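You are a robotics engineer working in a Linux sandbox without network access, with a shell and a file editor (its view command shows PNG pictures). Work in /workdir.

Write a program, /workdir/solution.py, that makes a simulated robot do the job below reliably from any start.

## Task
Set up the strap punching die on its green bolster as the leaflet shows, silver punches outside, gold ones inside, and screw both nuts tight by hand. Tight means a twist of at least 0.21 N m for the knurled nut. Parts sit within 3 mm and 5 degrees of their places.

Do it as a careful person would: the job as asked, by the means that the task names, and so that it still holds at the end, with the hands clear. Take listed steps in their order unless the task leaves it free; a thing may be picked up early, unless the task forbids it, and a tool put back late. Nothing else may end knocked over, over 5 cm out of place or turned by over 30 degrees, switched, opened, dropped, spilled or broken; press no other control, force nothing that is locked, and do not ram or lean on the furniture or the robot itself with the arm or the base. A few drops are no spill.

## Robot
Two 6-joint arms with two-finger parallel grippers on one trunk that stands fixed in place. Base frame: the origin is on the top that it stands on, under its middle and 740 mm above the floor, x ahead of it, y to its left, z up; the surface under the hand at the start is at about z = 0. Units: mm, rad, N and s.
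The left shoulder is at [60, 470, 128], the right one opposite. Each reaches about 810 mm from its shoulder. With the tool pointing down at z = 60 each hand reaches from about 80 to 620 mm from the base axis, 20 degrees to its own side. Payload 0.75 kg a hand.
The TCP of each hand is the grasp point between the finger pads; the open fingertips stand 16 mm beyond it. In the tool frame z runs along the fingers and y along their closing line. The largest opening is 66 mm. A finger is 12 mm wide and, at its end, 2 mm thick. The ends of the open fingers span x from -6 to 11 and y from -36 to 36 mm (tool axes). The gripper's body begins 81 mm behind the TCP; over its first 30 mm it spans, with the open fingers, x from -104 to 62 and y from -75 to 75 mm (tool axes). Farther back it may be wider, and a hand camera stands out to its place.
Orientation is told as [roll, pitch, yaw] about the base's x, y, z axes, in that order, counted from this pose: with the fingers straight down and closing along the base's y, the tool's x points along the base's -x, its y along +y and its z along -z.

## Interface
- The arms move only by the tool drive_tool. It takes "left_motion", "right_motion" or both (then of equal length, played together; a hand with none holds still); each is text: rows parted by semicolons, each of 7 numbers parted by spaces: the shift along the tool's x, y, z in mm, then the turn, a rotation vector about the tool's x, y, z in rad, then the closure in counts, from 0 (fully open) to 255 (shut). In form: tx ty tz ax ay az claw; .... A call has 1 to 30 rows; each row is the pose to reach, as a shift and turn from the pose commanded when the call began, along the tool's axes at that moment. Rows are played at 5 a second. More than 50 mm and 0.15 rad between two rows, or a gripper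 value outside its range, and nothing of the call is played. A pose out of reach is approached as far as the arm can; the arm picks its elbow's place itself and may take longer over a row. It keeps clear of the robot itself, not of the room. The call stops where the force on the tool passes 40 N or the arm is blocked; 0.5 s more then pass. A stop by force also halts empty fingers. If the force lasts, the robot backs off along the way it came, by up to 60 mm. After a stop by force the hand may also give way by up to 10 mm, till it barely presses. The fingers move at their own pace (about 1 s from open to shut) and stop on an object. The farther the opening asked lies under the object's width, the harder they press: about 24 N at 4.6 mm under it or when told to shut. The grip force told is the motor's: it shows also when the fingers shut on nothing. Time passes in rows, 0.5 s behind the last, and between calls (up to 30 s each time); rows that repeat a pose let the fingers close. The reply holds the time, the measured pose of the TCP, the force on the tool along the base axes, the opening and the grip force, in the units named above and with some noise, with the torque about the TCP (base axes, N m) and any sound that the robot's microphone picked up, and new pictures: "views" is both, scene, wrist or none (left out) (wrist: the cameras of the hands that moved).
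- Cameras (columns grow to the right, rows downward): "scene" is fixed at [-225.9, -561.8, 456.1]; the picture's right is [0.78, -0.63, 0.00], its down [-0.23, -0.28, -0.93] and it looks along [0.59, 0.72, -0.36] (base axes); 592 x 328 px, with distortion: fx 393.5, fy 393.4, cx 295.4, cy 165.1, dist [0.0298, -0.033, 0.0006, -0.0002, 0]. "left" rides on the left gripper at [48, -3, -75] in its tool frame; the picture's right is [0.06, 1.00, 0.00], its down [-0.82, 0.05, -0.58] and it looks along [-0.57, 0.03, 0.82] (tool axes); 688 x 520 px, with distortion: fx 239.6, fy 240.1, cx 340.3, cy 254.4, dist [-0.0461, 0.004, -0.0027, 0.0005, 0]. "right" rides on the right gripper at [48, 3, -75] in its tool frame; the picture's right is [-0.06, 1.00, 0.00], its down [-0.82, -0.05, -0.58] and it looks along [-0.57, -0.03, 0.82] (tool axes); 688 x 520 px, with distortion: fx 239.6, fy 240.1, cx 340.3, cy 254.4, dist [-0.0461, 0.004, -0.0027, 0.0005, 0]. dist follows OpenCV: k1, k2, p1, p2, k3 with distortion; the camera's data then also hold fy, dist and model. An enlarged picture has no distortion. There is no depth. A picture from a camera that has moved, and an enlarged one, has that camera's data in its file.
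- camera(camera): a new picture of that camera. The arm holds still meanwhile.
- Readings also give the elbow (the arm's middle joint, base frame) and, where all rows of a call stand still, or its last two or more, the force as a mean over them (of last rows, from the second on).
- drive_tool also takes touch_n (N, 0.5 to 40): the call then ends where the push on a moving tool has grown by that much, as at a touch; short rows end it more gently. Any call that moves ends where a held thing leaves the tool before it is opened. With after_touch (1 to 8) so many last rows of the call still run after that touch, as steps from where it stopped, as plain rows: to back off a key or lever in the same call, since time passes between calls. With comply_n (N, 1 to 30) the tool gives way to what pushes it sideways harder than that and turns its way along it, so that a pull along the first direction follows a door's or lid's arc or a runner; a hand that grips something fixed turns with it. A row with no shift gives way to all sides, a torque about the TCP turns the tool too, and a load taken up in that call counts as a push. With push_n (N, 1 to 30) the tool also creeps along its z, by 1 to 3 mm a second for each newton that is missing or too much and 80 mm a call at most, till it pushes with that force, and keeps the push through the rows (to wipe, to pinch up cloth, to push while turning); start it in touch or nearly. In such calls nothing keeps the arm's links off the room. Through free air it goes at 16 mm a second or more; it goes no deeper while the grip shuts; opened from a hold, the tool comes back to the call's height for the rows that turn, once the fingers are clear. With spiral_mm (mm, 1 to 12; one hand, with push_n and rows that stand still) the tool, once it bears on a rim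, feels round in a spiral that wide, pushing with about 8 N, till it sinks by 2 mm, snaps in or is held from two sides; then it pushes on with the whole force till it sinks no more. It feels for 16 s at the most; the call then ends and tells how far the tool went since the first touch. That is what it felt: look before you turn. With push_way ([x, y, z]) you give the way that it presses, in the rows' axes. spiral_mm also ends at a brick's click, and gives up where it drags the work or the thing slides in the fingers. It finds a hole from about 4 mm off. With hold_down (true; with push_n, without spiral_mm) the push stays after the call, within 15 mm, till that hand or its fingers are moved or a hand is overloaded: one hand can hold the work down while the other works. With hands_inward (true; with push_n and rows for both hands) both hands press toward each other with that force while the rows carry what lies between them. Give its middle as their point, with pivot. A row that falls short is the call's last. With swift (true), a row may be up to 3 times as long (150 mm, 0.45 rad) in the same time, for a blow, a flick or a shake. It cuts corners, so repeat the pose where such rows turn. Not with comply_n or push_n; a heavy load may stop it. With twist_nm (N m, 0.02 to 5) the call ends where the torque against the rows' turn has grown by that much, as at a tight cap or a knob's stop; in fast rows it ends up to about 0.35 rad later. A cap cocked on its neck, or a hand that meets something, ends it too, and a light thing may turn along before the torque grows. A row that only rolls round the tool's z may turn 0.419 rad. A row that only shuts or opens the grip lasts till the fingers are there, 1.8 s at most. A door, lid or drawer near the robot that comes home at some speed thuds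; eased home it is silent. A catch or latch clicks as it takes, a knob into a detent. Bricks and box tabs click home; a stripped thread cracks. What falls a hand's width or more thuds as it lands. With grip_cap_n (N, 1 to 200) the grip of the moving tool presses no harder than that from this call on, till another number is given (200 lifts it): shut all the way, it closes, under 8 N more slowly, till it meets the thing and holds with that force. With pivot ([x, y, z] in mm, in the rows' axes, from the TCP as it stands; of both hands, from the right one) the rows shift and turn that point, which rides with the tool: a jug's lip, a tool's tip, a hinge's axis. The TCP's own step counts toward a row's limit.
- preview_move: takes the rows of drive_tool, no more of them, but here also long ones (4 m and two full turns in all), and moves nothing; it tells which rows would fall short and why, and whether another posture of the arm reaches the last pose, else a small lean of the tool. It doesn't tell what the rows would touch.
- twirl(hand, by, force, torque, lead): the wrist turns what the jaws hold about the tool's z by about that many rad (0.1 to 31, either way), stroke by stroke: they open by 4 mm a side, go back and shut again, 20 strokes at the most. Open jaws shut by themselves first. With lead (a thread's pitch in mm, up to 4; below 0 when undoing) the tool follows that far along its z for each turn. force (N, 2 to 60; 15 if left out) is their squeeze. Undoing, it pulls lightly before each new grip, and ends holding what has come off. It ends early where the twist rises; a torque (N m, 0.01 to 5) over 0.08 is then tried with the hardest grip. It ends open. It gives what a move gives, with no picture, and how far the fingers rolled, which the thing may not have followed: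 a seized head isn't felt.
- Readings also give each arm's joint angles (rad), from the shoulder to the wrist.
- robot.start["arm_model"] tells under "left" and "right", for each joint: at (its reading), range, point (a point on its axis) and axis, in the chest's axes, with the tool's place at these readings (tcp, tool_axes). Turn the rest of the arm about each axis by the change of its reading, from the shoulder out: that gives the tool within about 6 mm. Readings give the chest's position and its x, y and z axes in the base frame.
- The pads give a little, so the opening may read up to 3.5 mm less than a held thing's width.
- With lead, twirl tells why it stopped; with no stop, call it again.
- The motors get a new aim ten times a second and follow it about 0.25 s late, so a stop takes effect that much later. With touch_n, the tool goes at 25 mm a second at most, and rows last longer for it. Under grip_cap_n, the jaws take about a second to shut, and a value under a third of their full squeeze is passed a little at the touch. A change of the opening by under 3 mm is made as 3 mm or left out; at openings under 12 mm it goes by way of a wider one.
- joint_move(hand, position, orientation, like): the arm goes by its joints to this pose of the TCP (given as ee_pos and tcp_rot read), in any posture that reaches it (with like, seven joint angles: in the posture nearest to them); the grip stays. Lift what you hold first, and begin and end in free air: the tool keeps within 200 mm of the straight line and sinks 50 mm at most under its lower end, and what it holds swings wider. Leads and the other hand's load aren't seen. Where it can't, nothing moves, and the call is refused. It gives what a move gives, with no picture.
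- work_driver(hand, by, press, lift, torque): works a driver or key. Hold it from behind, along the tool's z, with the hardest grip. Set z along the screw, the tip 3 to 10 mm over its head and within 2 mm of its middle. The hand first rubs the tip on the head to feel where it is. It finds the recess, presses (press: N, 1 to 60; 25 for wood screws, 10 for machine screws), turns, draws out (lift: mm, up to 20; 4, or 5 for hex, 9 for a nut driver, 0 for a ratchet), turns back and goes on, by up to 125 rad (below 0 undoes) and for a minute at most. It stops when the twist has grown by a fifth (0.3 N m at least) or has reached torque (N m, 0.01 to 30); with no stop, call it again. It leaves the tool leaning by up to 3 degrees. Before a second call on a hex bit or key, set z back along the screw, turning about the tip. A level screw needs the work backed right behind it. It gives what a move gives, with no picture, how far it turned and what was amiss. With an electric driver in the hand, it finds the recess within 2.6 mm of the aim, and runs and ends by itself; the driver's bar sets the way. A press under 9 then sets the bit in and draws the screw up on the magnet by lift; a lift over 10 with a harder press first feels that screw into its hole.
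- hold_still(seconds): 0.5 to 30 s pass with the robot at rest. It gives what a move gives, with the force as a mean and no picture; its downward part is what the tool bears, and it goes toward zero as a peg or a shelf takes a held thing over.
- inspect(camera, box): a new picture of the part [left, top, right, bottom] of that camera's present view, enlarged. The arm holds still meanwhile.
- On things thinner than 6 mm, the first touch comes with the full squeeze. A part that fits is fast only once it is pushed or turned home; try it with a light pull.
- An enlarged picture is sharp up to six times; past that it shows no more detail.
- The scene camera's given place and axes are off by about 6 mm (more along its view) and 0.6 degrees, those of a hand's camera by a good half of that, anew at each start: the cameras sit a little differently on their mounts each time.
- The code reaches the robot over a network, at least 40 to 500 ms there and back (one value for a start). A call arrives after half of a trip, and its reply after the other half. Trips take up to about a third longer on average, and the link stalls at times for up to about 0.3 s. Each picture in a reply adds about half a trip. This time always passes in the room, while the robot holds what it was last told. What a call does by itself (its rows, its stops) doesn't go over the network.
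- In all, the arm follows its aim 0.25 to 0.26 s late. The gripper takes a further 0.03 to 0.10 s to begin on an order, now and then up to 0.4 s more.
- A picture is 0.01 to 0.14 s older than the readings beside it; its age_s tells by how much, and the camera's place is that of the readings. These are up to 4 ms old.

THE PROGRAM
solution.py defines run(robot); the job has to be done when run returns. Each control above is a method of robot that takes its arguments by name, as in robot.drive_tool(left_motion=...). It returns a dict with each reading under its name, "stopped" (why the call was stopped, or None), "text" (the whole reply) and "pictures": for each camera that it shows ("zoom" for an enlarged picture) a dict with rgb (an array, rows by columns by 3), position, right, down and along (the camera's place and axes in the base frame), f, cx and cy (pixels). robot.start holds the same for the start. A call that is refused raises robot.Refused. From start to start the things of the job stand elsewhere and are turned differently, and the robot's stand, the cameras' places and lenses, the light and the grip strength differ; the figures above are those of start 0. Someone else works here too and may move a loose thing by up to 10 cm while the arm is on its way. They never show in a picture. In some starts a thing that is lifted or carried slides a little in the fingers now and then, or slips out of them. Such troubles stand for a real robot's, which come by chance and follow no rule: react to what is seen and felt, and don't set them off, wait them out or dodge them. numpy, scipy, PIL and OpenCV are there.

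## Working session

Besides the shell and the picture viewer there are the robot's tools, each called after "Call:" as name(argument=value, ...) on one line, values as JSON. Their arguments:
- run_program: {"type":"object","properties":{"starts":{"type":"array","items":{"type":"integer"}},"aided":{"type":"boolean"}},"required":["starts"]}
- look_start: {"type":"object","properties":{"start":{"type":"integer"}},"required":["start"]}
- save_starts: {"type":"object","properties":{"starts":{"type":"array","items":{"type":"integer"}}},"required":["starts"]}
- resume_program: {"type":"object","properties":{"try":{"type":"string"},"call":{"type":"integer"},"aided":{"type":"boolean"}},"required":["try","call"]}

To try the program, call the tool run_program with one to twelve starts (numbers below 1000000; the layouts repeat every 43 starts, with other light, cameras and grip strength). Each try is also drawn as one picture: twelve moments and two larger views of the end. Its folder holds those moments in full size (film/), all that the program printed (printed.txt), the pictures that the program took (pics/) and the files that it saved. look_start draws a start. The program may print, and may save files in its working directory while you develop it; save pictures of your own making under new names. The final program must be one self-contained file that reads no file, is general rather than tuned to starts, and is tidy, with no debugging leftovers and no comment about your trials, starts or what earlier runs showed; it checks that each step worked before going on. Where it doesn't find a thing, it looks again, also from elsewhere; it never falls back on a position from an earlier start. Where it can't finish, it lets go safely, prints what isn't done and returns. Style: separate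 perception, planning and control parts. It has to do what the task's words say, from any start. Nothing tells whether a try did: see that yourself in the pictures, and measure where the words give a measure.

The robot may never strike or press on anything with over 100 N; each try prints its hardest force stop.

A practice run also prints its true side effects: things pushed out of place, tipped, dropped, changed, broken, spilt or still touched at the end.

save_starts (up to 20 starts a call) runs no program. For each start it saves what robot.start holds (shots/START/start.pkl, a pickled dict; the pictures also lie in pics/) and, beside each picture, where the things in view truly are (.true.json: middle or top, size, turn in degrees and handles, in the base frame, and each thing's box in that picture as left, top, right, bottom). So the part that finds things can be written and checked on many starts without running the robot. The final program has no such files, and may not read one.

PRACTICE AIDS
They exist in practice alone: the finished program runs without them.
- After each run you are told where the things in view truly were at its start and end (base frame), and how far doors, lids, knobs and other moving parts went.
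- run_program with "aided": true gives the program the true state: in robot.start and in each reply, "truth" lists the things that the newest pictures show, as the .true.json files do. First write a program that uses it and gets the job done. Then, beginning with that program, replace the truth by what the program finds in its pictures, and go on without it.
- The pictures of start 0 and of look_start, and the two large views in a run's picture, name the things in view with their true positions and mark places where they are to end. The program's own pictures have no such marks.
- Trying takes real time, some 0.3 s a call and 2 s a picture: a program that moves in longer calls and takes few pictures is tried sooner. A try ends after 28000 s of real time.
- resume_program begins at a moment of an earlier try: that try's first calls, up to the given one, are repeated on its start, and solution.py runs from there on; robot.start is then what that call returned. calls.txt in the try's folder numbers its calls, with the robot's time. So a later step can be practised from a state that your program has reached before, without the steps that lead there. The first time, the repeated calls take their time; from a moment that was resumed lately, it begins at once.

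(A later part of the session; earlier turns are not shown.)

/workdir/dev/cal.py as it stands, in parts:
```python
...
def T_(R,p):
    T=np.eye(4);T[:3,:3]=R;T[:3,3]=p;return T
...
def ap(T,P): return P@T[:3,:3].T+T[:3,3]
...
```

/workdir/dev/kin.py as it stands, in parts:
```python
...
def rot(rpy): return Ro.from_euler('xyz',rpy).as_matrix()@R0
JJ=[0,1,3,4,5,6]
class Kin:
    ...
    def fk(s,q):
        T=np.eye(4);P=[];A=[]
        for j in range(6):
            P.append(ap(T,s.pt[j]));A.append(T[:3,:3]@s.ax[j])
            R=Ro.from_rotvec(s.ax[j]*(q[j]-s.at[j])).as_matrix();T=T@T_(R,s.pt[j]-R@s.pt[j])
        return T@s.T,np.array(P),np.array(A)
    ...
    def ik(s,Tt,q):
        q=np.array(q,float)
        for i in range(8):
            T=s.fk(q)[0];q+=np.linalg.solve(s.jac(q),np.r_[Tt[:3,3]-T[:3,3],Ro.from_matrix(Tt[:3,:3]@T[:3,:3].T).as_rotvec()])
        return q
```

```bash
cd /workdir; ls; ls dev runs; wc -l dev/*.py; cat dev/explib.py; cat dev/kin.py
```

```text
dev
pics
runs
shots
solution.py
start0
dev:
an1.py
an2.py
an3.py
b1.py
ba1.py
ba2.py
ba3.py
ba4.py
bolsters.pkl
cal.py
e1.py
e2.py
e3.py
explib.py
f1.py
f2.py
f3.py
kin.py
lay.py
mont.py
top.py

runs:
003_start0
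004_start0
005_start0
006_start1
006_start12
006_start18
006_start9
   21 dev/an1.py
   46 dev/an2.py
   40 dev/an3.py
   21 dev/b1.py
   36 dev/ba1.py
   31 dev/ba2.py
   26 dev/ba3.py
   31 dev/ba4.py
   60 dev/cal.py
   18 dev/e1.py
   44 dev/e2.py
   24 dev/e3.py
   39 dev/explib.py
   12 dev/f1.py
   51 dev/f2.py
   25 dev/f3.py
   21 dev/kin.py
   17 dev/lay.py
   12 dev/mont.py
   37 dev/top.py
  612 total
import numpy as np, pickle, time
from scipy.spatial.transform import Rotation as Ro
R0=np.diag([-1.,1,-1])
def rot(rpy): return Ro.from_euler('xyz',rpy).as_matrix()@R0
def rpy(R): return Ro.from_matrix(R@R0).as_euler('xyz')
class X:
    def __init__(s,robot):
        s.r=robot; s.last=robot.start; s.log=[]; s.claw={'left':0,'right':0}
        s.log.append(('start',{},s.strip(robot.start)))
    def strip(s,r):
        return r
    def call(s,name,**k):
        t=time.time()
        r=getattr(s.r,name)(**k)
        if 'left_ee_pos' in r or 'right_ee_pos' in r: s.last={**s.last,**r}
        s.log.append((name,k,r)); return r
    def pose(s,h): return np.array(s.last[h+'_ee_pos']),rot(s.last[h+'_tcp_rot'])
    def rel(s,h,d,w=(0,0,0),n=None,hold=0,claw=None,views='none',**k):
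        p,R=s.pose(h); d=R.T@np.array(d,float); w=R.T@np.array(w,float)
        if claw is not None: s.claw[h]=claw
        n=n or int(max(1,np.ceil(np.linalg.norm(d)/35),np.ceil(np.linalg.norm(w)/0.14)))
        rows=[np.r_[d*min(1,(i+1)/n),w*min(1,(i+1)/n)] for i in range(n+hold)]
        return s.call('drive_tool',**{h+'_motion':';'.join(' '.join('%.4f'%v for v in r)+' %d'%s.claw[h] for r in rows)},views=views,**k)
    def to(s,h,p,e,**k):
        p0,R=s.pose(h)
        return s.rel(h,np.array(p)-p0,Ro.from_matrix(rot(e)@R.T).as_rotvec(),**k)
    def show(s,h,t=''):
        l=s.last; print(t,l['clock'],l[h+'_ee_pos'],l[h+'_tcp_rot'],'F',l[h+'_force'],l[h+'_grip_width'],l[h+'_finger_force'],l[h+'_joint angles'],l['stopped'])
    def save(s): pickle.dump(s.log,open('log.pkl','wb'))
def zoom(x,cam,P,half,ref=None):
    if cam=='scene': p=x.r.start['pictures']['scene']; pos=p['position'];A=np.stack([p['right'],p['down'],p['along']])
    else:
        p=x.r.start['pictures'][cam]; s=x.r.start; Rs=rot(s[cam+'_tcp_rot']); t,R=x.pose(cam)
        pos=t+R@Rs.T@(p['position']-np.array(s[cam+'_ee_pos'])); A=np.stack([p['right'],p['down'],p['along']])@Rs@R.T
    c=A@(np.array(P)-pos); u=c[:2]/c[2]; u=u*(1+p['dist'][0]*(u@u))*p['f']+[p['cx'],p['cy']]
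    H,W=p['rgb'].shape[:2]; a=half*W/H; u=np.clip(u,[a,half],[W-a,H-half])
    return x.call('inspect',camera=cam,box=[int(u[0]-a),int(u[1]-half),int(u[0]+a),int(u[1]+half)])
def fine(x,h,p,e,**k):
    x.to(h,p,e); return x.to(h,p,e,**k)
from cal import *
R0=np.diag([-1.,1,-1])
def rot(rpy): return Ro.from_euler('xyz',rpy).as_matrix()@R0
JJ=[0,1,3,4,5,6]
class Kin:
    def __init__(s,m):
        s.at=np.array(m['at'])[JJ];s.pt=np.array(m['point'])[JJ]+[0,0,128];s.ax=np.array(m['axis'])[JJ];s.ax/=np.linalg.norm(s.ax,axis=1,keepdims=True)
        u,_,vt=np.linalg.svd(np.array(m['tool_axes']).T);s.T=T_(u@vt,np.array(m['tcp'])+[0,0,128])
    def fk(s,q):
        T=np.eye(4);P=[];A=[]
        for j in range(6):
            P.append(ap(T,s.pt[j]));A.append(T[:3,:3]@s.ax[j])
            R=Ro.from_rotvec(s.ax[j]*(q[j]-s.at[j])).as_matrix();T=T@T_(R,s.pt[j]-R@s.pt[j])
        return T@s.T,np.array(P),np.array(A)
    def jac(s,q):
        T,P,A=s.fk(q);return np.r_[np.cross(A,T[:3,3]-P).T,A.T]
    def ik(s,Tt,q):
        q=np.array(q,float)
        for i in range(8):
            T=s.fk(q)[0];q+=np.linalg.solve(s.jac(q),np.r_[Tt[:3,3]-T[:3,3],Ro.from_matrix(Tt[:3,:3]@T[:3,:3].T).as_rotvec()])
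        return q
```

```bash
cd /workdir; cat dev/cal.py; cat dev/ba2.py; cat dev/lay.py; cat dev/mont.py
```

```text
import numpy as np, cv2, pickle
from scipy.spatial.transform import Rotation as Ro
def T_(R,p):
    T=np.eye(4);T[:3,:3]=R;T[:3,3]=p;return T
def ex(v): return T_(Ro.from_rotvec(v[3:]).as_matrix(),v[:3])
def lg(T): return np.r_[T[:3,3],Ro.from_matrix(T[:3,:3]).as_rotvec()]
def ap(T,P): return P@T[:3,:3].T+T[:3,3]
inv=np.linalg.inv
def place(x,y,yaw,z=0): return ex(np.array([x,y,z,0,0,yaw]))
class V:
    def __init__(s,p):
        s.rgb=p['rgb'];s.f=np.array([p['f'],p.get('fy',p['f'])]);s.c=np.array([p['cx'],p['cy']]);s.d=np.array(p.get('dist',[0]*5))
        u,_,vt=np.linalg.svd(np.stack([p['right'],p['down'],p['along']],1))
        s.T=T_(u@vt,p['position']); s.im=s.rgb.astype(np.float32)
    def px(s,P):
        z=np.maximum(P[...,2],1e-3);x=P[...,0]/z;y=P[...,1]/z
        k1,k2,p1,p2,_=s.d;r2=np.minimum(x*x+y*y,5);q=1+k1*r2+k2*r2*r2
        return np.stack([x*q+2*p1*x*y+p2*(r2+2*x*x),y*q+p1*(r2+2*y*y)+2*p2*x*y],-1)*s.f+s.c
    def at(s,im,uv):
        sh=uv.shape[:-1];uv=uv.reshape(-1,sh[-1],2).astype(np.float32)
        o=cv2.remap(im,uv[...,0],uv[...,1],cv2.INTER_CUBIC if im.dtype!=np.uint8 else cv2.INTER_NEAREST)
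        return o.reshape(sh+im.shape[2:])
    def measure(s,Tco,P,Tg,N,pol,rng,occ=None):
        C=ap(Tco,P);uv=s.px(C)
        t=s.px(ap(Tco,P+Tg*.1))-uv;t/=np.linalg.norm(t,axis=1,keepdims=True)+1e-9
        n=np.stack([t[:,1],-t[:,0]],1);n*=np.sign(((s.px(ap(Tco,P+N*.1))-uv)*n).sum(1))[:,None]
        ss=np.arange(-rng-1.5,rng+1.51,.5)
        pr=sum(s.at(s.im,uv[:,None]+n[:,None]*ss[None,:,None]+t[:,None]*k) for k in (-1,0,1))/3
        g=(pr[:,4:]-pr[:,:-4]+pr[:,3:-1]-pr[:,1:-3])/3;ss=ss[2:-2]
        y=g.mean(-1);m=np.sqrt(y**2+3*((g-y[...,None])**2).sum(-1))
        m=np.where(y*pol[:,None]<0,0,m)
        pk=(m[:,1:-1]>=m[:,2:])&(m[:,1:-1]>=m[:,:-2])
        i=np.argmax(np.sqrt(m[:,1:-1])*pk*np.exp(-.5*(ss[1:-1]/rng)**2),1)+1;k=np.arange(len(P))
        a,b,c=m[k,i-1],m[k,i],m[k,i+1]
        off=ss[i]+.25*(a-c)/np.minimum(a-2*b+c,-1e-6)
        h,w=s.rgb.shape[:2]
        ok=(b>3)&pk[k,i-1]&(C[:,2]>10)&(uv[:,0]>4)&(uv[:,1]>4)&(uv[:,0]<w-5)&(uv[:,1]<h-5)
        if occ is not None: ok&=s.at(occ,uv[None])[0]==0
        return uv+n*off[:,None],n,ok,b
Z=np.array([0,0,1.])
def line(a,b,N,pol,n):
    a,b=np.array(a,float),np.array(b,float);P=a+(b-a)*np.linspace(0,1,n)[:,None]
    return P,np.tile((b-a)/np.linalg.norm(b-a),(n,1)),np.tile(N,(n,1)).astype(float),np.full(n,pol)
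def rect(cx,cy,w,l,z,pol,m=3,n=(14,30)):
    a,b=w/2,l/2
    return [line([cx+s*a,cy-b+m,z],[cx+s*a,cy+b-m,z],[s,0,0],pol,n[1]) for s in(1,-1)]+[line([cx-a+m,cy+s*b,z],[cx+a-m,cy+s*b,z],[0,s,0],pol,n[0]) for s in(1,-1)]
def circ(x,y,z,r,pol,n=14,a0=0,a1=2*np.pi):
    a=a0+(a1-a0)*(np.arange(n)+.5)/n;N=np.stack([np.cos(a),np.sin(a),0*a],1)
    return [(np.array([x,y,z])+r*N,np.cross(Z,N),N,np.full(n,pol))]
def sil(x,y,z0,z1,r,eye,pol=0,n=8):
    d=np.hypot(eye[0]-x,eye[1]-y);a=np.arctan2(eye[1]-y,eye[0]-x);b=np.arccos(min(r/d,.99));o=[]
    for s in(1,-1):
        N=np.array([np.cos(a+s*b),np.sin(a+s*b),0]);o.append(line([x,y,z0]+r*N,[x,y,z1]+r*N,N,pol,n))
    return o
def cat(L): return [np.concatenate(a) for a in zip(*L)]
def draw(v,Tco,P,k=2,ok=None,im=None,col=(0,0,255)):
    if im is None: im=cv2.resize(v.rgb[...,::-1],None,fx=k,fy=k,interpolation=cv2.INTER_CUBIC)
    for i,u in enumerate(v.px(ap(Tco,P))):
        if abs(u).max()<3000: cv2.circle(im,tuple(int(a) for a in ((u+.5)*k-.5)*16),14,col if ok is None or ok[i] else (255,0,255),-1,cv2.LINE_AA,4)
    return im
import sys; sys.path.insert(0,'dev')
from cal import *
from mont import mont
views,occ=pickle.load(open('/tmp/v1.pkl','rb'))
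G=dict(W=110,L=250,bx=5,H=18,pw=42,pl=132,hx=42,hy=40,hr=4.3,lx=-37,lw=16.5,ll=110)
def bol(g,eye):
    H=g['H'];L=rect(g['bx'],0,g['W'],g['L'],H,0,10)+rect(0,0,g['pw'],g['pl'],H,1)+rect(g['lx'],0,g['lw'],g['ll'],H,-1,n=(5,24))
    for s in(1,-1): L+=circ(g['hx'],s*g['hy'],H,g['hr'],1)
    return L
def ba(views,G,free,model,rngs,occ,prior=1e-3):
    for rng in rngs:
        n=len(free);S=np.eye(n)*1e-3;b=np.zeros(n);st=[];allr=[]
        for v in views:
            eye=inv(v.Tco)[:3,3];P,Tg,N,pol=cat(model(G,eye));uv,nn,ok,_=v.measure(v.Tco,P,Tg,N,pol,rng,occ[v.hand] if len(v.d) and v.d[0] else None)
            f=lambda T,P:((v.px(ap(T,P))-uv)*nn).sum(1)
            r=f(v.Tco,P);w=ok/(1+(r/(rng*.25))**2);allr.append(r[ok])
            J=np.stack([(f(v.Tco@ex(np.eye(6)[i]*1e-4),P)-r)/1e-4 for i in range(6)],1)
            K=np.stack([(f(v.Tco,cat(model({**G,k:G[k]+1e-3},eye))[0])-r)/1e-3 for k in free],1) if n else np.zeros((len(r),0))
            A=inv(J.T@(J*w[:,None])+np.diag([1,1,1,1e4,1e4,1e4])*prior);B=J.T@(K*w[:,None]);c=J.T@(w*r)
            S+=K.T@(K*w[:,None])-B.T@A@B;b+=K.T@(w*r)-B.T@A@c;st.append((A,B,c));v.res=r;v.ok=ok
        d=-np.linalg.solve(S,b) if n else np.zeros(0)
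        for k,x in zip(free,d): G[k]+=x
        for v,(A,B,c) in zip(views,st): v.Tco=v.Tco@ex(-A@(c+B@d))
    print(np.median(abs(np.concatenate(allr))),{k:round(float(x),2) for k,x in G.items()})
if __name__=='__main__':
    ba(views,G,[],bol,[6,6],occ,1)
    ba(views,G,[k for k in G if k not in('H',)],bol,[5],occ,10)
    G["L"]=250
    ba(views,G,[k for k in G if k not in("H","L")],bol,[5,4,4,3,3,2,2,1.5,1.5,1.5],occ)
    pickle.dump((views,occ,G),open('/tmp/v2.pkl','wb'))
    mont([draw(v,v.Tco,cat(bol(G,None))[0],k=3,ok=v.ok&(abs(v.res)<.5))[100:1000,500:1500] for v in (views[2],views[18])],2)
import json,glob,numpy as np,cv2,pickle
def truth(i):
    out=[]
    for c in ('scene','left','right'):
        for t in json.load(open(f'/workdir/shots/{i}/pics/000_{c}.true.json'))['things']:
            if not any(o['name']==t['name'] and o['centre']==t['centre'] for o in out): out.append(t)
    return out
if __name__=='__main__':
    from collections import defaultdict
    D=defaultdict(list)
    for i in range(40):
        T=truth(i)
        s=pickle.load(open(f'shots/{i}/start.pkl','rb'))
        print(i,len(T),s['left_ee_pos'],s['right_ee_pos'],s['chest position'],s['arm_model']['left']['point'][1],round(s['pictures']['left']['f']),s['pictures']['left']['rgb'].shape,[ (t['centre'],t['yaw']) for t in T if t['name']=='punch stand'])
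        for t in T: D[t['name']].append(t['centre']+t['size']+[t['yaw']])
    for k,v in D.items():
        v=np.array(v);print(k,len(v),v.min(0),v.max(0))
import sys,cv2,numpy as np
def mont(ims,cols,out='/tmp/m.png',w=None):
    ims=[cv2.imread(i) if isinstance(i,str) else i for i in ims]
    H=max(i.shape[0] for i in ims);W=max(i.shape[1] for i in ims)
    def pad(i):
        o=np.zeros((H,W,3),np.uint8);o[:i.shape[0],:i.shape[1]]=i
        return o if w is None else cv2.resize(o,(w,int(H*w/W)),interpolation=cv2.INTER_AREA)
    ims=[pad(i) for i in ims]
    while len(ims)%cols: ims.append(ims[0]*0)
    cv2.imwrite(out,np.vstack([np.hstack(ims[i:i+cols]) for i in range(0,len(ims),cols)]))
if __name__=='__main__':
    mont(sys.argv[3:],int(sys.argv[1]),w=int(sys.argv[2]) or None)
```

View /workdir/start0/pics/000_left.png

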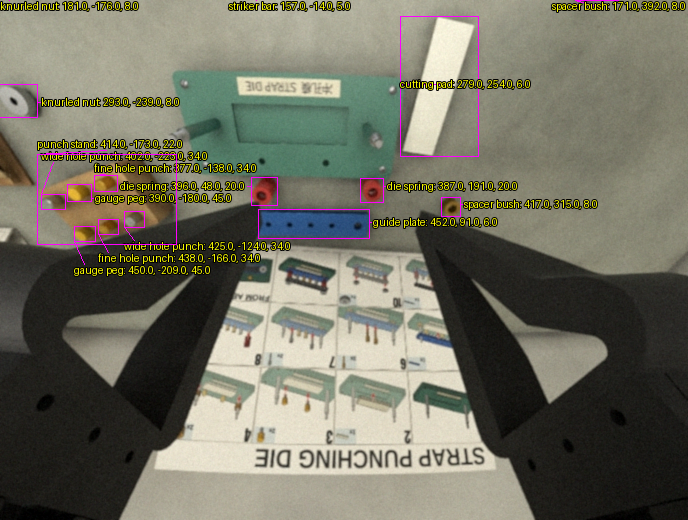

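```bash
cd /workdir; cat dev/e3.py; cat dev/an2.py; cat dev/an3.py; cat dev/f2.py; ls /tmp/*.pkl; ls runs/006_start1/pics | head -50
```

```text
BB={(318.5, 152.2): (314.0, 7.0), (300.4, 470.6): (322.0, -111.0), (301.2, 184.6): (315.0, 92.0), (322.9, 141.9): (339.0, 5.0)}

def run(robot):
    x=X(robot)
    s=np.array(robot.start['left_ee_pos'][:2]); B=BB[min(BB,key=lambda k:np.linalg.norm(s-k))]
    rng=np.random.default_rng(int(s[1]))
    for h,sg in (('left',1),('right',-1)): x.call('joint_move',hand=h,position=[280,440*sg,280],orientation=[0,0,0])
    for h,sg in (('left',1),('right',-1)):
        n=0
        while n<14:
            near=n>=8
            p=np.array([rng.uniform(120,420),sg*rng.uniform(-60,380),rng.uniform(170,260)])
            if near: p=np.array([B[0]+rng.uniform(-40,40),B[1]+rng.uniform(-130,130),rng.uniform(150,190)])
            d=np.array(B)-p[:2]; yaw=np.arctan2(d[1],d[0]); lean=np.clip(np.arctan2(np.linalg.norm(d)+48,p[2]+60)-0.25,-0.3,0.55)
            if near: yaw=rng.uniform(-2.5,2.5); lean=rng.uniform(0,0.3)
            R=rot([0,-lean,yaw]); w=p-200*R[:,2]-[60,470*sg,128]; az=np.arctan2(w[1],w[0])
            if not 280<np.linalg.norm(w)<590 or abs((yaw-az+np.pi)%(2*np.pi)-np.pi)>2.4 or R[:,2]@w/np.linalg.norm(w)>0.5: continue
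            try: x.call('joint_move',hand=h,position=p.tolist(),orientation=[0,-lean,yaw],like=[abs(az),0.3,0,1.2,0,1.5,0])
            except robot.Refused as e: print(e); continue
            n+=1; x.show(h,'jm')
            rows=[(1-i/14)*(-1)**i*np.array([5,7,9,-0.02,0.015,0.02]) for i in range(15)]
            x.call('drive_tool',**{h+'_motion':';'.join(' '.join('%.4f'%v for v in r)+' 0' for r in rows)},views='wrist'); x.show(h,'di')
        x.call('joint_move',hand=h,position=[280,440*sg,280],orientation=[0,0,0])
    x.save()
import sys; sys.path.insert(0,'dev')
from ba2 import *
from kin import *
from scipy.optimize import least_squares
np.set_printoptions(precision=2,suppress=True,linewidth=170)
G=dict(W=110,L=250,bx=5,H=22,pw=41.3,pl=131.3,hx=42,hy=40,hr=3.65,lx=-37,lw=16.3,ll=110.3)
BB=pickle.load(open('dev/bolsters.pkl','rb'))
def coarse(v,c):
    im=v.im/np.median(v.im[v.im.max(-1)>70],0)*128;gr=((im[...,1]-im[...,0])/(im.sum(-1)+10)>.07)&(im[...,1]>im[...,2]);cl=np.where(gr,1.,-1).astype(np.float32);cl[occ[v.hand]>0]=0
    xs=c[0]+np.arange(-170,171,2.);ys=c[1]+np.arange(-240,241,2.)
    Gd=np.stack(np.meshgrid(xs,ys,indexing='ij')+(np.full((len(xs),len(ys)),22.),),-1)
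    top=v.at(cl,v.px(ap(inv(v.T),Gd)));best=(-1e9,)
    for a in np.radians(np.arange(-10,11,1.5)):
        X,Y=np.meshgrid(np.arange(-90,91.,2),np.arange(-150,151.,2),indexing='ij');u=X*np.cos(a)+Y*np.sin(a)-5;w=-X*np.sin(a)+Y*np.cos(a)
        t=np.where((abs(u)<55)&(abs(w)<125),1,np.where((abs(u)<67)&(abs(w)<137),-1,0)).astype(np.float32);t[(abs(u+42)<8)&(abs(w)<55)]=-3
        sc=cv2.matchTemplate(top,t,cv2.TM_CCORR);ii,j=np.unravel_index(sc.argmax(),sc.shape)
        if sc.max()>best[0]: best=(sc.max(),xs[ii+45],ys[j+75],a)
    return inv(v.T)@place(*best[1:])
def pil(g,eye):
    L=bol(g,eye)
    for s in(1,-1): L+=sil(0,s*88,70,96,6,eye,n=5)+sil(0,s*88,102,111,4,eye,n=3)
    return L
def info(v,model):
    P,Tg,N,pol=cat(model(G,inv(v.Tco)[:3,3]));uv,nn,ok,_=v.measure(v.Tco,P,Tg,N,pol,1.5,occ[v.hand]);f=lambda T:((v.px(ap(T,P))-uv)*nn).sum(1)
    r=f(v.Tco);w=ok*(abs(r)<.5);J=np.stack([(f(v.Tco@ex(np.eye(6)[i]*1e-4))-r)/1e-4 for i in range(6)],1)
    v.H=J.T@(J*w[:,None])/.5**2;v.n=w.sum();v.fr=w.sum()/max(ok.sum(),1)
import io,contextlib
ALL={}
for st in(1,9,12,18):
    log=pickle.load(open(f'runs/006_start{st}/log.pkl','rb'));vs=[]
    for n,k,r in log[1:]:
        if n=='joint_move': cmd=T_(rot(k['orientation']),k['position']);jm=r
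        for c,p in r.get('pictures',{}).items():
            v=V(p);v.hand=c;v.r={a:b for a,b in r.items() if a!='pictures'};v.cmd=cmd;v.jm=jm;vs.append(v)
    occ={}
    for h in('left','right'):
        m=np.sort(np.stack([v.rgb.max(-1) for v in vs if v.hand==h]),0)[-3]
        occ[h]=cv2.dilate((m<85).astype(np.uint8),np.ones((9,9)));occ[h][:170]=0
    for v in vs: v.Tco=coarse(v,BB[st])
    with contextlib.redirect_stdout(io.StringIO()):
        ba(vs,G,[],bol,[9,9,7,7,5,5],occ,.3);ba(vs,G,[],bol,[4,3,2,2],occ,.01);ba(vs,G,[],pil,[2,1.5,1.5],occ,.01)
    for v in vs: info(v,pil)
    print(st,[(int(v.n),round(float(v.fr),1)) for v in vs])
    for v in vs: v.im=None
    ALL[st]=(vs,log[0][2]['arm_model'],occ)
pickle.dump(ALL,open('/tmp/all.pkl','wb'))
import sys; sys.path.insert(0,'dev')
src=open('dev/an2.py').read().split('ALL={}')[0];exec(src)
ALL=pickle.load(open('/tmp/all.pkl','rb'));M=pickle.load(open('/tmp/f.pkl','rb'))[1]
def grav(K,q):
    T,P,A=K.fk(q);g=np.array([0,0,-9.81e-3])
    ms=[(1,.8,(P[1]+P[2])/2),(2,.45,P[2]*.55+P[4]*.45),(3,.3,P[2]*.15+P[4]*.85),(4,.25,P[4]*.75+T[:3,3]*.25),(5,.55,ap(T,np.array([-15,0,-95.])))]
    return np.array([sum(m*np.cross(c-P[j],g)@A[j] for k,m,c in ms if k>=j) for j in range(6)])
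def fit(vs,Ks,mode):
    def pred(x,v):
        i=('left','right').index(v.hand);y=x[4+18*i:22+18*i];K=Ks[v.hand]
        dq=y[:6]+(y[12:18]*v.tau if mode else 0)
        return K.fk(v.qq+dq)[0]@inv(K.fk(v.qq)[0])@v.T@ex(y[6:12])
    def res(x,raw=False):
        B=place(x[0],x[1],x[2],x[3]);o=[]
        for v in vs:
            e=lg(inv(v.Tco)@inv(pred(x,v))@B);o.append(v.W@e)
            if raw: E=pred(x,v)@inv(M[v.hand]);F=B@inv(v.Tco)@inv(M[v.hand]);o[-1]=np.r_[ap(pred(x,v)@v.Tco,np.array([0,0,22]))-ap(B,np.array([0,0,22])),np.degrees(lg(F@inv(E))[3:])]
        if raw: return np.array(o)
        pr=np.r_[np.full(6,1/.05),np.full(3,1/2.5),np.full(3,1/.005),np.full(6,1/.02)]
        return np.r_[np.ravel(o),x[4:22]*pr,x[22:]*pr,x[3]/1]
    s=least_squares(res,np.r_[BB[st][:2],np.zeros(38)],loss='soft_l1',x_scale='jac');return s,res(s.x,True),pred
def prep(v):
    C=inv(v.H+np.eye(6)*1e-6)+np.diag([.4**2]*3+[.0015**2]*3);v.W=np.linalg.cholesky(inv(C)).T
for st,(vs,am,occ) in ALL.items():
    Ks={h:Kin(am[h]) for h in am}
    for v in vs:
        v.qq=Ks[v.hand].ik(v.T@inv(M[v.hand]),np.array(v.r[v.hand+'_joint angles'])[JJ]);v.tau=grav(Ks[v.hand],v.qq);prep(v);v.im=v.rgb.astype(np.float32)
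    s,raw,pred=fit([v for v in vs if v.fr>.9 and v.n>180],Ks,1)
    for it in range(2):
        for v in vs: v.Tco=inv(pred(s.x,v))@place(*s.x[:4])
        with contextlib.redirect_stdout(io.StringIO()): ba(vs,G,[],pil,[3,3,2,2,1.5,1.5],occ,.01)
        for v in vs: info(v,pil);prep(v)
        good=[v for v in vs if v.fr>.85 and v.n>150]
        s,raw,pred=fit(good,Ks,1)
    print(st,len(good))
    for mode in(0,1):
        s,raw,pred=fit(good,Ks,mode);print(' mode',mode,'cost %.0f'%s.cost,s.x[:4],'rms',raw.std(0))
        for i in(0,1): y=s.x[4+18*i:22+18*i];print('   off',np.degrees(y[:6]),'mnt',y[6:9],np.degrees(y[9:12]),'flex',np.degrees(y[12:]) if mode else '')
    for v in vs: v.im=None
pickle.dump(ALL,open('/tmp/all2.pkl','wb'))
import sys; sys.path.insert(0,'dev')
from ba2 import *
from kin import *
np.set_printoptions(precision=4,suppress=True,linewidth=170)
pics,_=pickle.load(open('/tmp/v3.pkl','rb'))
M={h:[] for h in('left','right')};S={}
for i in range(40):
    s=pickle.load(open(f'shots/{i}/start.pkl','rb'));S[i]=s
    for h in M: M[h].append((inv(T_(rot(s[h+'_tcp_rot']),s[h+'_ee_pos']))@V(s['pictures'][h]).T)[:3].ravel())
for h in M:
    print(h,np.mean(M[h],0),np.std(M[h],0));T=np.eye(4);T[:3]=np.mean(M[h],0).reshape(3,4);M[h]=ex(lg(T));print(lg(M[h]))
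print(np.array([[s['pictures']['left'][k] for k in('f','fy','cx','cy')]+list(s['pictures']['left']['dist']) for s in S.values()]).std(0))
def fing(g,w):
    L=[]
    for s in(1,-1):
        A=np.array([g['ax'],s*w/2,g['az']]);B=np.array([g['bx'],s*w/2,g['bz']])
        d=np.array([g['dx'],s*g['dy'],-1]);e=np.array([g['ex'],s*g['ey'],-1])
        L+=[line(A+(B-A)*.15,A+(B-A)*.85,[0,-s,0],1,10),line(B+d*3,B+d*50,[-1,0,0] if 0 else [0,-s,0],1,24),line(A+e*3,A+e*40,[1,0,0],1,20)]
    return L
G=dict(ax=8.6,az=15.1,bx=-.7,bz=15,dx=-.33,dy=.06,ex=.27,ey=.42)
from scipy.optimize import least_squares
# rough line directions from picked points
v=pics[8];Tco=inv(M['left'])
def rr(x):
    A=np.array([8.6,-33,15.1]);B=np.array([-.7,-33,15]);o=[]
    for w,v,pd,pe in((66,pics[8],(365,500),(170,131)),(40,pics[10],(462,505),(280,146))):
        for P,d,uv in((B,(x[0],-x[1],-1),pd),(A,(x[2],-x[3],-1),pe)):
            P=P.copy();P[1]=-w/2;a=v.px(ap(Tco,P+np.array(d)*np.linspace(0,70,700)[:,None]));u=np.array(uv)/2+[0,180]
            k=np.linalg.norm(a-u,axis=1).argmin().clip(1,698);t=a[k+1]-a[k-1];t/=np.linalg.norm(t);e=a[k]-u;o.append(t[0]*e[1]-t[1]*e[0])
    return o
x=least_squares(rr,[-.33,.06,.27,.42],diff_step=1e-3).x;print(x);G.update(zip(('dx','dy','ex','ey'),x))
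vs=pics[8:13];ws=[v.r['left_grip_width'] for v in vs]
for it in range(8):
    rng=[4,4,3,3,2,2,2,2][it];ms=[]
    for v,w in zip(vs,ws):
        P,Tg,N,pol=cat(fing(G,w));ms.append(v.measure(Tco,P,Tg,N,pol,rng))
    ks=list(G)
    def res(x):
        g=dict(zip(ks,x));T=Tco@ex(np.r_[0,x[8],0,0,0,x[9]]);return np.concatenate([(((v.px(ap(T,cat(fing(g,w))[0]))-m[0])*m[1]).sum(1))*m[2]*(m[3]>10) for v,w,m in zip(vs,ws,ms)])
    s=least_squares(res,np.r_[[G[k] for k in ks],0,0],loss='cauchy',f_scale=.3);G=dict(zip(ks,s.x));Tco=Tco@ex(np.r_[0,s.x[8],0,0,0,s.x[9]])
print({k:round(float(a),3) for k,a in G.items()},np.median(abs(s.fun[s.fun!=0])))
E=[]
for i,s in S.items():
    for h in M:
        v=V(s['pictures'][h]);T=inv(M[h]);P,Tg,N,pol=cat(fing(G,66));x=np.zeros(6)
        for rng in(12,8,5,3,2,2):
            m=v.measure(T@ex(x),P,Tg,N,pol,rng)
            r=least_squares(lambda x:np.r_[((v.px(ap(T@ex(x),P))-m[0])*m[1]).sum(1)*m[2]*(m[3]>8),x[:3]*.1,x[3:]*60],x,loss='cauchy',f_scale=rng*.2);x=r.x
        E.append(np.r_[x[:3],np.degrees(x[3:]),(abs(r.fun[:len(P)])<.4)[m[2]].sum()/len(P)])
E=np.array(E);print(np.round(E[:8],2));print(E[0::2].mean(0),E[1::2].mean(0),E.std(0),E.min(0),E.max(0),sep='\n')
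pickle.dump((G,M,Tco),open('/tmp/f.pkl','wb'))
/tmp/all.pkl
/tmp/all2.pkl
/tmp/f.pkl
/tmp/v1.pkl
/tmp/v2.pkl
/tmp/v3.pkl
000_left.json
000_left.png
000_right.json
000_right.png
000_scene.json
000_scene.png
005_left.json
005_left.png
008_left.json
008_left.png
011_left.json
011_left.png
014_left.json
014_left.png
016_left.json
016_left.png
019_left.json
019_left.png
022_left.json
022_left.png
025_left.json
025_left.png
028_left.json
028_left.png
031_left.json
031_left.png
033_left.json
033_left.png
036_left.json
036_left.png
039_left.json
039_left.png
042_left.json
042_left.png
046_right.json
046_right.png
049_right.json
049_right.png
052_right.json
052_right.png
055_right.json
055_right.png
058_right.json
058_right.png
061_right.json
061_right.png
063_right.json
063_right.png
066_right.json
066_right.png
```

```bash
cd /workdir; python3 - <<'E'
import pickle,numpy as np
s=pickle.load(open('shots/0/start.pkl','rb'))
for k,v in s.items():
    if k=='pictures':
        for c,p in v.items(): print(c,{a:(b if a!='rgb' else b.shape) for a,b in p.items()})
    elif k=='text': pass
    else: print(k,v)
E
```

```text
stopped None
clock 0.0
left_ee_pos [322.3, 143.9, 260.7]
left_tcp_rot [0.012, 0.01, -0.005]
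left_force [0.3, 0.0, 0.2]
left_wrist_torque [0.01, 0.02, -0.02]
left_grip_width 66.0
left_finger_force 0.1
left_joint angles [0.894, 0.23, 0.0, 1.159, 0.0, 1.768, 0.888]
left_elbow [139.0, 371.0, 407.0]
right_ee_pos [330.8, -120.7, 260.8]
right_tcp_rot [-0.011, 0.009, 0.005]
right_force [-0.3, -1.1, 0.2]
right_wrist_torque [-0.02, 0.0, 0.0]
right_grip_width 66.0
right_finger_force 0.0
right_joint angles [0.911, 0.326, 0.0, 1.018, 0.0, 1.812, 0.906]
right_elbow [154.1, -348.9, 392.9]
chest position [-0.1, -0.0, 128.0]
chest axes [[1.0, -0.0002, 0.0], [0.0002, 1.0, 0.0], [0.0, 0.0, 1.0]]
scene {'position': array([-225.9, -561.8,  456.1]), 'right': array([ 0.7754, -0.6315,  0.    ]), 'down': array([-0.2304, -0.283 , -0.931 ]), 'along': array([ 0.5879,  0.7219, -0.3649]), 'f': 393.5, 'cx': 295.4, 'cy': 165.1, 'fy': 393.4, 'dist': array([ 0.0298, -0.033 ,  0.0006, -0.0002,  0.    ]), 'model': 'radial', 'age_s': 0.031, 'rgb': (328, 592, 3)}
right {'position': array([ 283.4, -117. ,  335. ]), 'right': array([ 0.055 ,  0.9985, -0.0126]), 'down': array([ 0.8216, -0.0381,  0.5688]), 'along': array([ 0.5674, -0.0416, -0.8224]), 'f': 239.6, 'cx': 340.3, 'cy': 254.4, 'fy': 240.1, 'dist': array([-0.0461,  0.004 , -0.0027,  0.0005,  0.    ]), 'model': 'radial', 'age_s': 0.019, 'rgb': (520, 688, 3)}
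left {'position': array([275. , 140.2, 335.7]), 'right': array([-0.0542,  0.9984,  0.0118]), 'down': array([0.8225, 0.0379, 0.5675]), 'along': array([ 0.5662,  0.0405, -0.8233]), 'f': 239.6, 'cx': 340.3, 'cy': 254.4, 'fy': 240.1, 'dist': array([-0.0461,  0.004 , -0.0027,  0.0005,  0.    ]), 'model': 'radial', 'age_s': 0.021, 'rgb': (520, 688, 3)}
arm_model {'left': {'at': [0.89326, 0.23021, 0.0, 1.15977, 0.00052, 1.76837, 0.88785], 'range': [[-3.05433, 3.05433], [-1.81514, 1.22173], [0.0, 0.0], [0.03491, 3.10669], [-3.05433, 3.05433], [-1.8326, 2.19911], [-3.05433, 3.05433]], 'point': [[60.0, 470.0, -48.0], [60.0, 470.0, 0.0], [60.0, 470.0, 0.0], [139.3, 371.5, 278.5], [262.6, 218.2, 314.5], [324.2, 141.5, 332.5], [323.1, 142.9, 227.7]], 'axis': [[0.0, 0.0, -1.0], [0.7792, 0.6268, 0.0], [0.0, 0.0, 0.0], [0.7792, 0.6268, 0.0], [-0.6166, 0.7665, -0.1798], [0.7792, 0.6267, -0.0005], [0.0109, -0.0127, 0.9999]], 'slides': [False, False, False, False, False, False, False], 'tcp': [322.1, 144.1, 132.8], 'tool_axes': [[-0.9999, 0.0048, 0.0101], [0.0049, 0.9999, 0.0127], [-0.0101, 0.0127, -0.9999]]}, 'right': {'at': [0.91124, 0.32673, 0.0, 1.0177, 0.0007, 1.8113, 0.90513], 'range': [[-3.05433, 3.05433], [-1.81514, 1.22173], [0.0, 0.0], [0.03491, 3.10669], [-3.05433, 3.05433], [-1.8326, 2.19911], [-3.05433, 3.05433]], 'point': [[60.0, -470.0, -48.0], [60.0, -470.0, 0.0], [60.0, -470.0, 0.0], [153.6, -349.3, 265.0], [273.0, -195.3, 309.9], [332.7, -118.3, 332.4], [331.8, -119.4, 227.6]], 'axis': [[0.0, 0.0, 1.0], [-0.7902, 0.6128, 0.0], [0.0, 0.0, 0.0], [-0.7902, 0.6128, 0.0], [0.5972, 0.7701, 0.2244], [-0.7903, 0.6127, 0.0007], [-0.0093, -0.0108, -0.9999]], 'slides': [False, False, False, False, False, False, False], 'tcp': [331.0, -120.5, 132.6], 'tool_axes': [[-0.9999, -0.0054,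 0.0085], [-0.0055, 0.9999, -0.0107], [-0.0085, -0.0108, -0.9999]]}}
```

```bash
cd /workdir; cat > dev/sag.py <<'E'
import sys; sys.path.insert(0,'dev')
from kin import *
np.set_printoptions(precision=4,suppress=True,linewidth=170)
D=[]
for st in(1,9,12,18):
    log=pickle.load(open(f'runs/006_start{st}/log.pkl','rb'));am=log[0][2]['arm_model'];K={h:Kin(am[h]) for h in am};prev={h:np.array(log[0][2][h+'_joint angles'])[JJ] for h in am}
    for n,k,r in log[1:]:
        if n=='joint_move': h=k['hand'];cmd=T_(rot(k['orientation']),k['position'])
        q=np.array(r[h+'_joint angles'])[JJ];qc=K[h].ik(cmd,q);qr=K[h].ik(T_(rot(r[h+'_tcp_rot']),r[h+'_ee_pos']),q)
        D.append(dict(st=st,h=h,n=n,q=q,qr=qr,qc=qc,prev=prev[h],K=K[h],F=r[h+'_force'],Tq=r[h+'_wrist_torque']));prev[h]=q
pickle.dump(D,open('/tmp/sag.pkl','wb'))
print('qr-q',np.mean([d['qr']-d['q'] for d in D],0),np.std([d['qr']-d['q'] for d in D],0))
def feats(d):
    T,P,A=d['K'].fk(d['q']);g=np.array([0,0,-1e-3])
    return [[np.cross(c-P[j],g)@A[j] if k>=j else 0 for k,c in((1,P[2]),(2,P[4]),(5,T[:3,3]),(5,ap(T,np.array([100,0,0.]))))] for j in range(6)]
for st in (1,9,12,18):
  for h in('left','right'):
    S=[d for d in D if d['st']==st and d['h']==h];F=np.array([feats(d) for d in S]);E=np.array([d['q']-d['qc'] for d in S]);sg=np.array([np.sign(d['q']-d['prev'])*(d['n']=='joint_move') for d in S]);di=np.array([d['n']!='joint_move' for d in S])
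    o=[]
    for j in range(6):
        A=np.c_[F[:,j,2],F[:,j,1] if j==1 else 0*F[:,j,1],sg[:,j],np.ones(len(S))];x=np.linalg.lstsq(A,E[:,j],rcond=None)[0];r=E[:,j]-A@x
        o.append(np.r_[x,r[di].std(),r[~di].std()]*1000)
    print(st,h);print(np.round(np.array(o).T,1))
E
python3 dev/sag.py
```

```text
qr-q [ 0.     -0.0001  0.0001 -0.     -0.0001  0.0001] [0.0008 0.0009 0.0012 0.0009 0.0012 0.001 ]
1 left
[[     0.      21.9      0.6     44.       8.1 329747.2]
 [    -0.      32.2      0.       0.      -0.       0. ]
 [    -2.     -11.9     -8.4     -3.7     -2.3     -3.9]
 [     0.8     -6.2      7.1      0.       0.9     -0.1]
 [     1.4      6.4      3.1      2.1      2.7      3. ]
 [     2.1      2.8      3.2      3.5      2.8      3.3]]
1 right
[[    0.     25.8   -17.2    40.7    50.6 26443.1]
 [    0.     25.1     0.      0.     -0.      0. ]
 [   -1.3   -12.7    -9.4    -3.     -4.1    -4.6]
 [   -0.8    -7.     12.6    -0.3     0.1     1.1]
 [    1.5     5.3     5.1     1.3     3.5     2.3]
 [    2.7     3.6     4.3     2.1     3.4     1.9]]
9 left
[[    0.      2.7    -7.5    51.8    31.3 17120. ]
 [    0.     43.7     0.      0.      0.      0. ]
 [   -3.1   -10.4    -9.2    -3.7    -5.3    -5.4]
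 [    0.2    -4.6    11.2    -0.5    -1.      0.3]
 [    1.9     6.2     4.8     2.7     3.2     2.7]
 [    2.8     5.9     2.8     3.1     3.1     2.6]]
9 right
[[    0.     64.9     8.8    60.5    20.  10401.6]
 [   -0.    -15.7    -0.     -0.     -0.     -0. ]
 [   -2.9   -10.1    -9.8    -3.     -4.5    -4.4]
 [    0.5    -6.7     4.3    -0.6     0.8     0.6]
 [    2.3     5.2     3.7     2.      2.7     3. ]
 [    2.      2.5     2.1     1.9     2.3     4.1]]
12 left
[[     0.      20.5      0.7     33.5     24.7 -96374.8]
 [    -0.      18.8      0.       0.      -0.       0. ]
 [    -2.      -9.1     -6.2     -2.5     -3.      -4.2]
 [     0.1     -2.2      6.8      0.2      0.8     -0.2]
 [     1.3      5.3      2.       1.8      1.7      3. ]
 [     2.2      3.       1.6      2.5      2.3      3.3]]
12 right
[[     0.       4.6     32.1     44.3     18.9 -50762.7]
 [    -0.      49.2      0.      -0.       0.      -0. ]
 [    -2.4    -13.      -9.2     -5.3     -4.2     -5.2]
 [    -0.2     -7.3     -1.9      0.7      0.6     -0.8]
 [     1.3      7.2      2.9      1.2      3.1      1.8]
 [     2.8      3.4      3.1      2.9      2.9      3.1]]
18 left
[[     0.      -7.2     -5.3     44.8     36.7 -13255.2]
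 [    -0.      62.6      0.       0.       0.       0. ]
 [    -1.9    -11.7     -7.5     -2.8     -4.      -4.7]
 [     0.      -7.3      9.9     -0.1     -0.2     -0.2]
 [     1.7      3.6      2.5      1.5      2.5      1.8]
 [     1.6      3.       3.8      2.2      3.4      1.9]]
18 right
[[     0.      12.8     -3.8     53.1     36.  121599.7]
 [    -0.      33.2      0.       0.      -0.       0. ]
 [    -1.1    -12.4     -9.7     -3.3     -3.5     -4.9]
 [     0.5     -4.       9.5     -0.2      0.1      0. ]
 [     2.       7.1      3.7      0.9      3.3      2.5]
 [     1.7      2.9      2.1      2.5      3.1      2.7]]
```

```bash
cd /workdir; python3 dev/mont.py 5 400 $(for i in $(seq 0 19); do echo shots/$i/pics/000_right.png; done)
```

```text
(no output)
```

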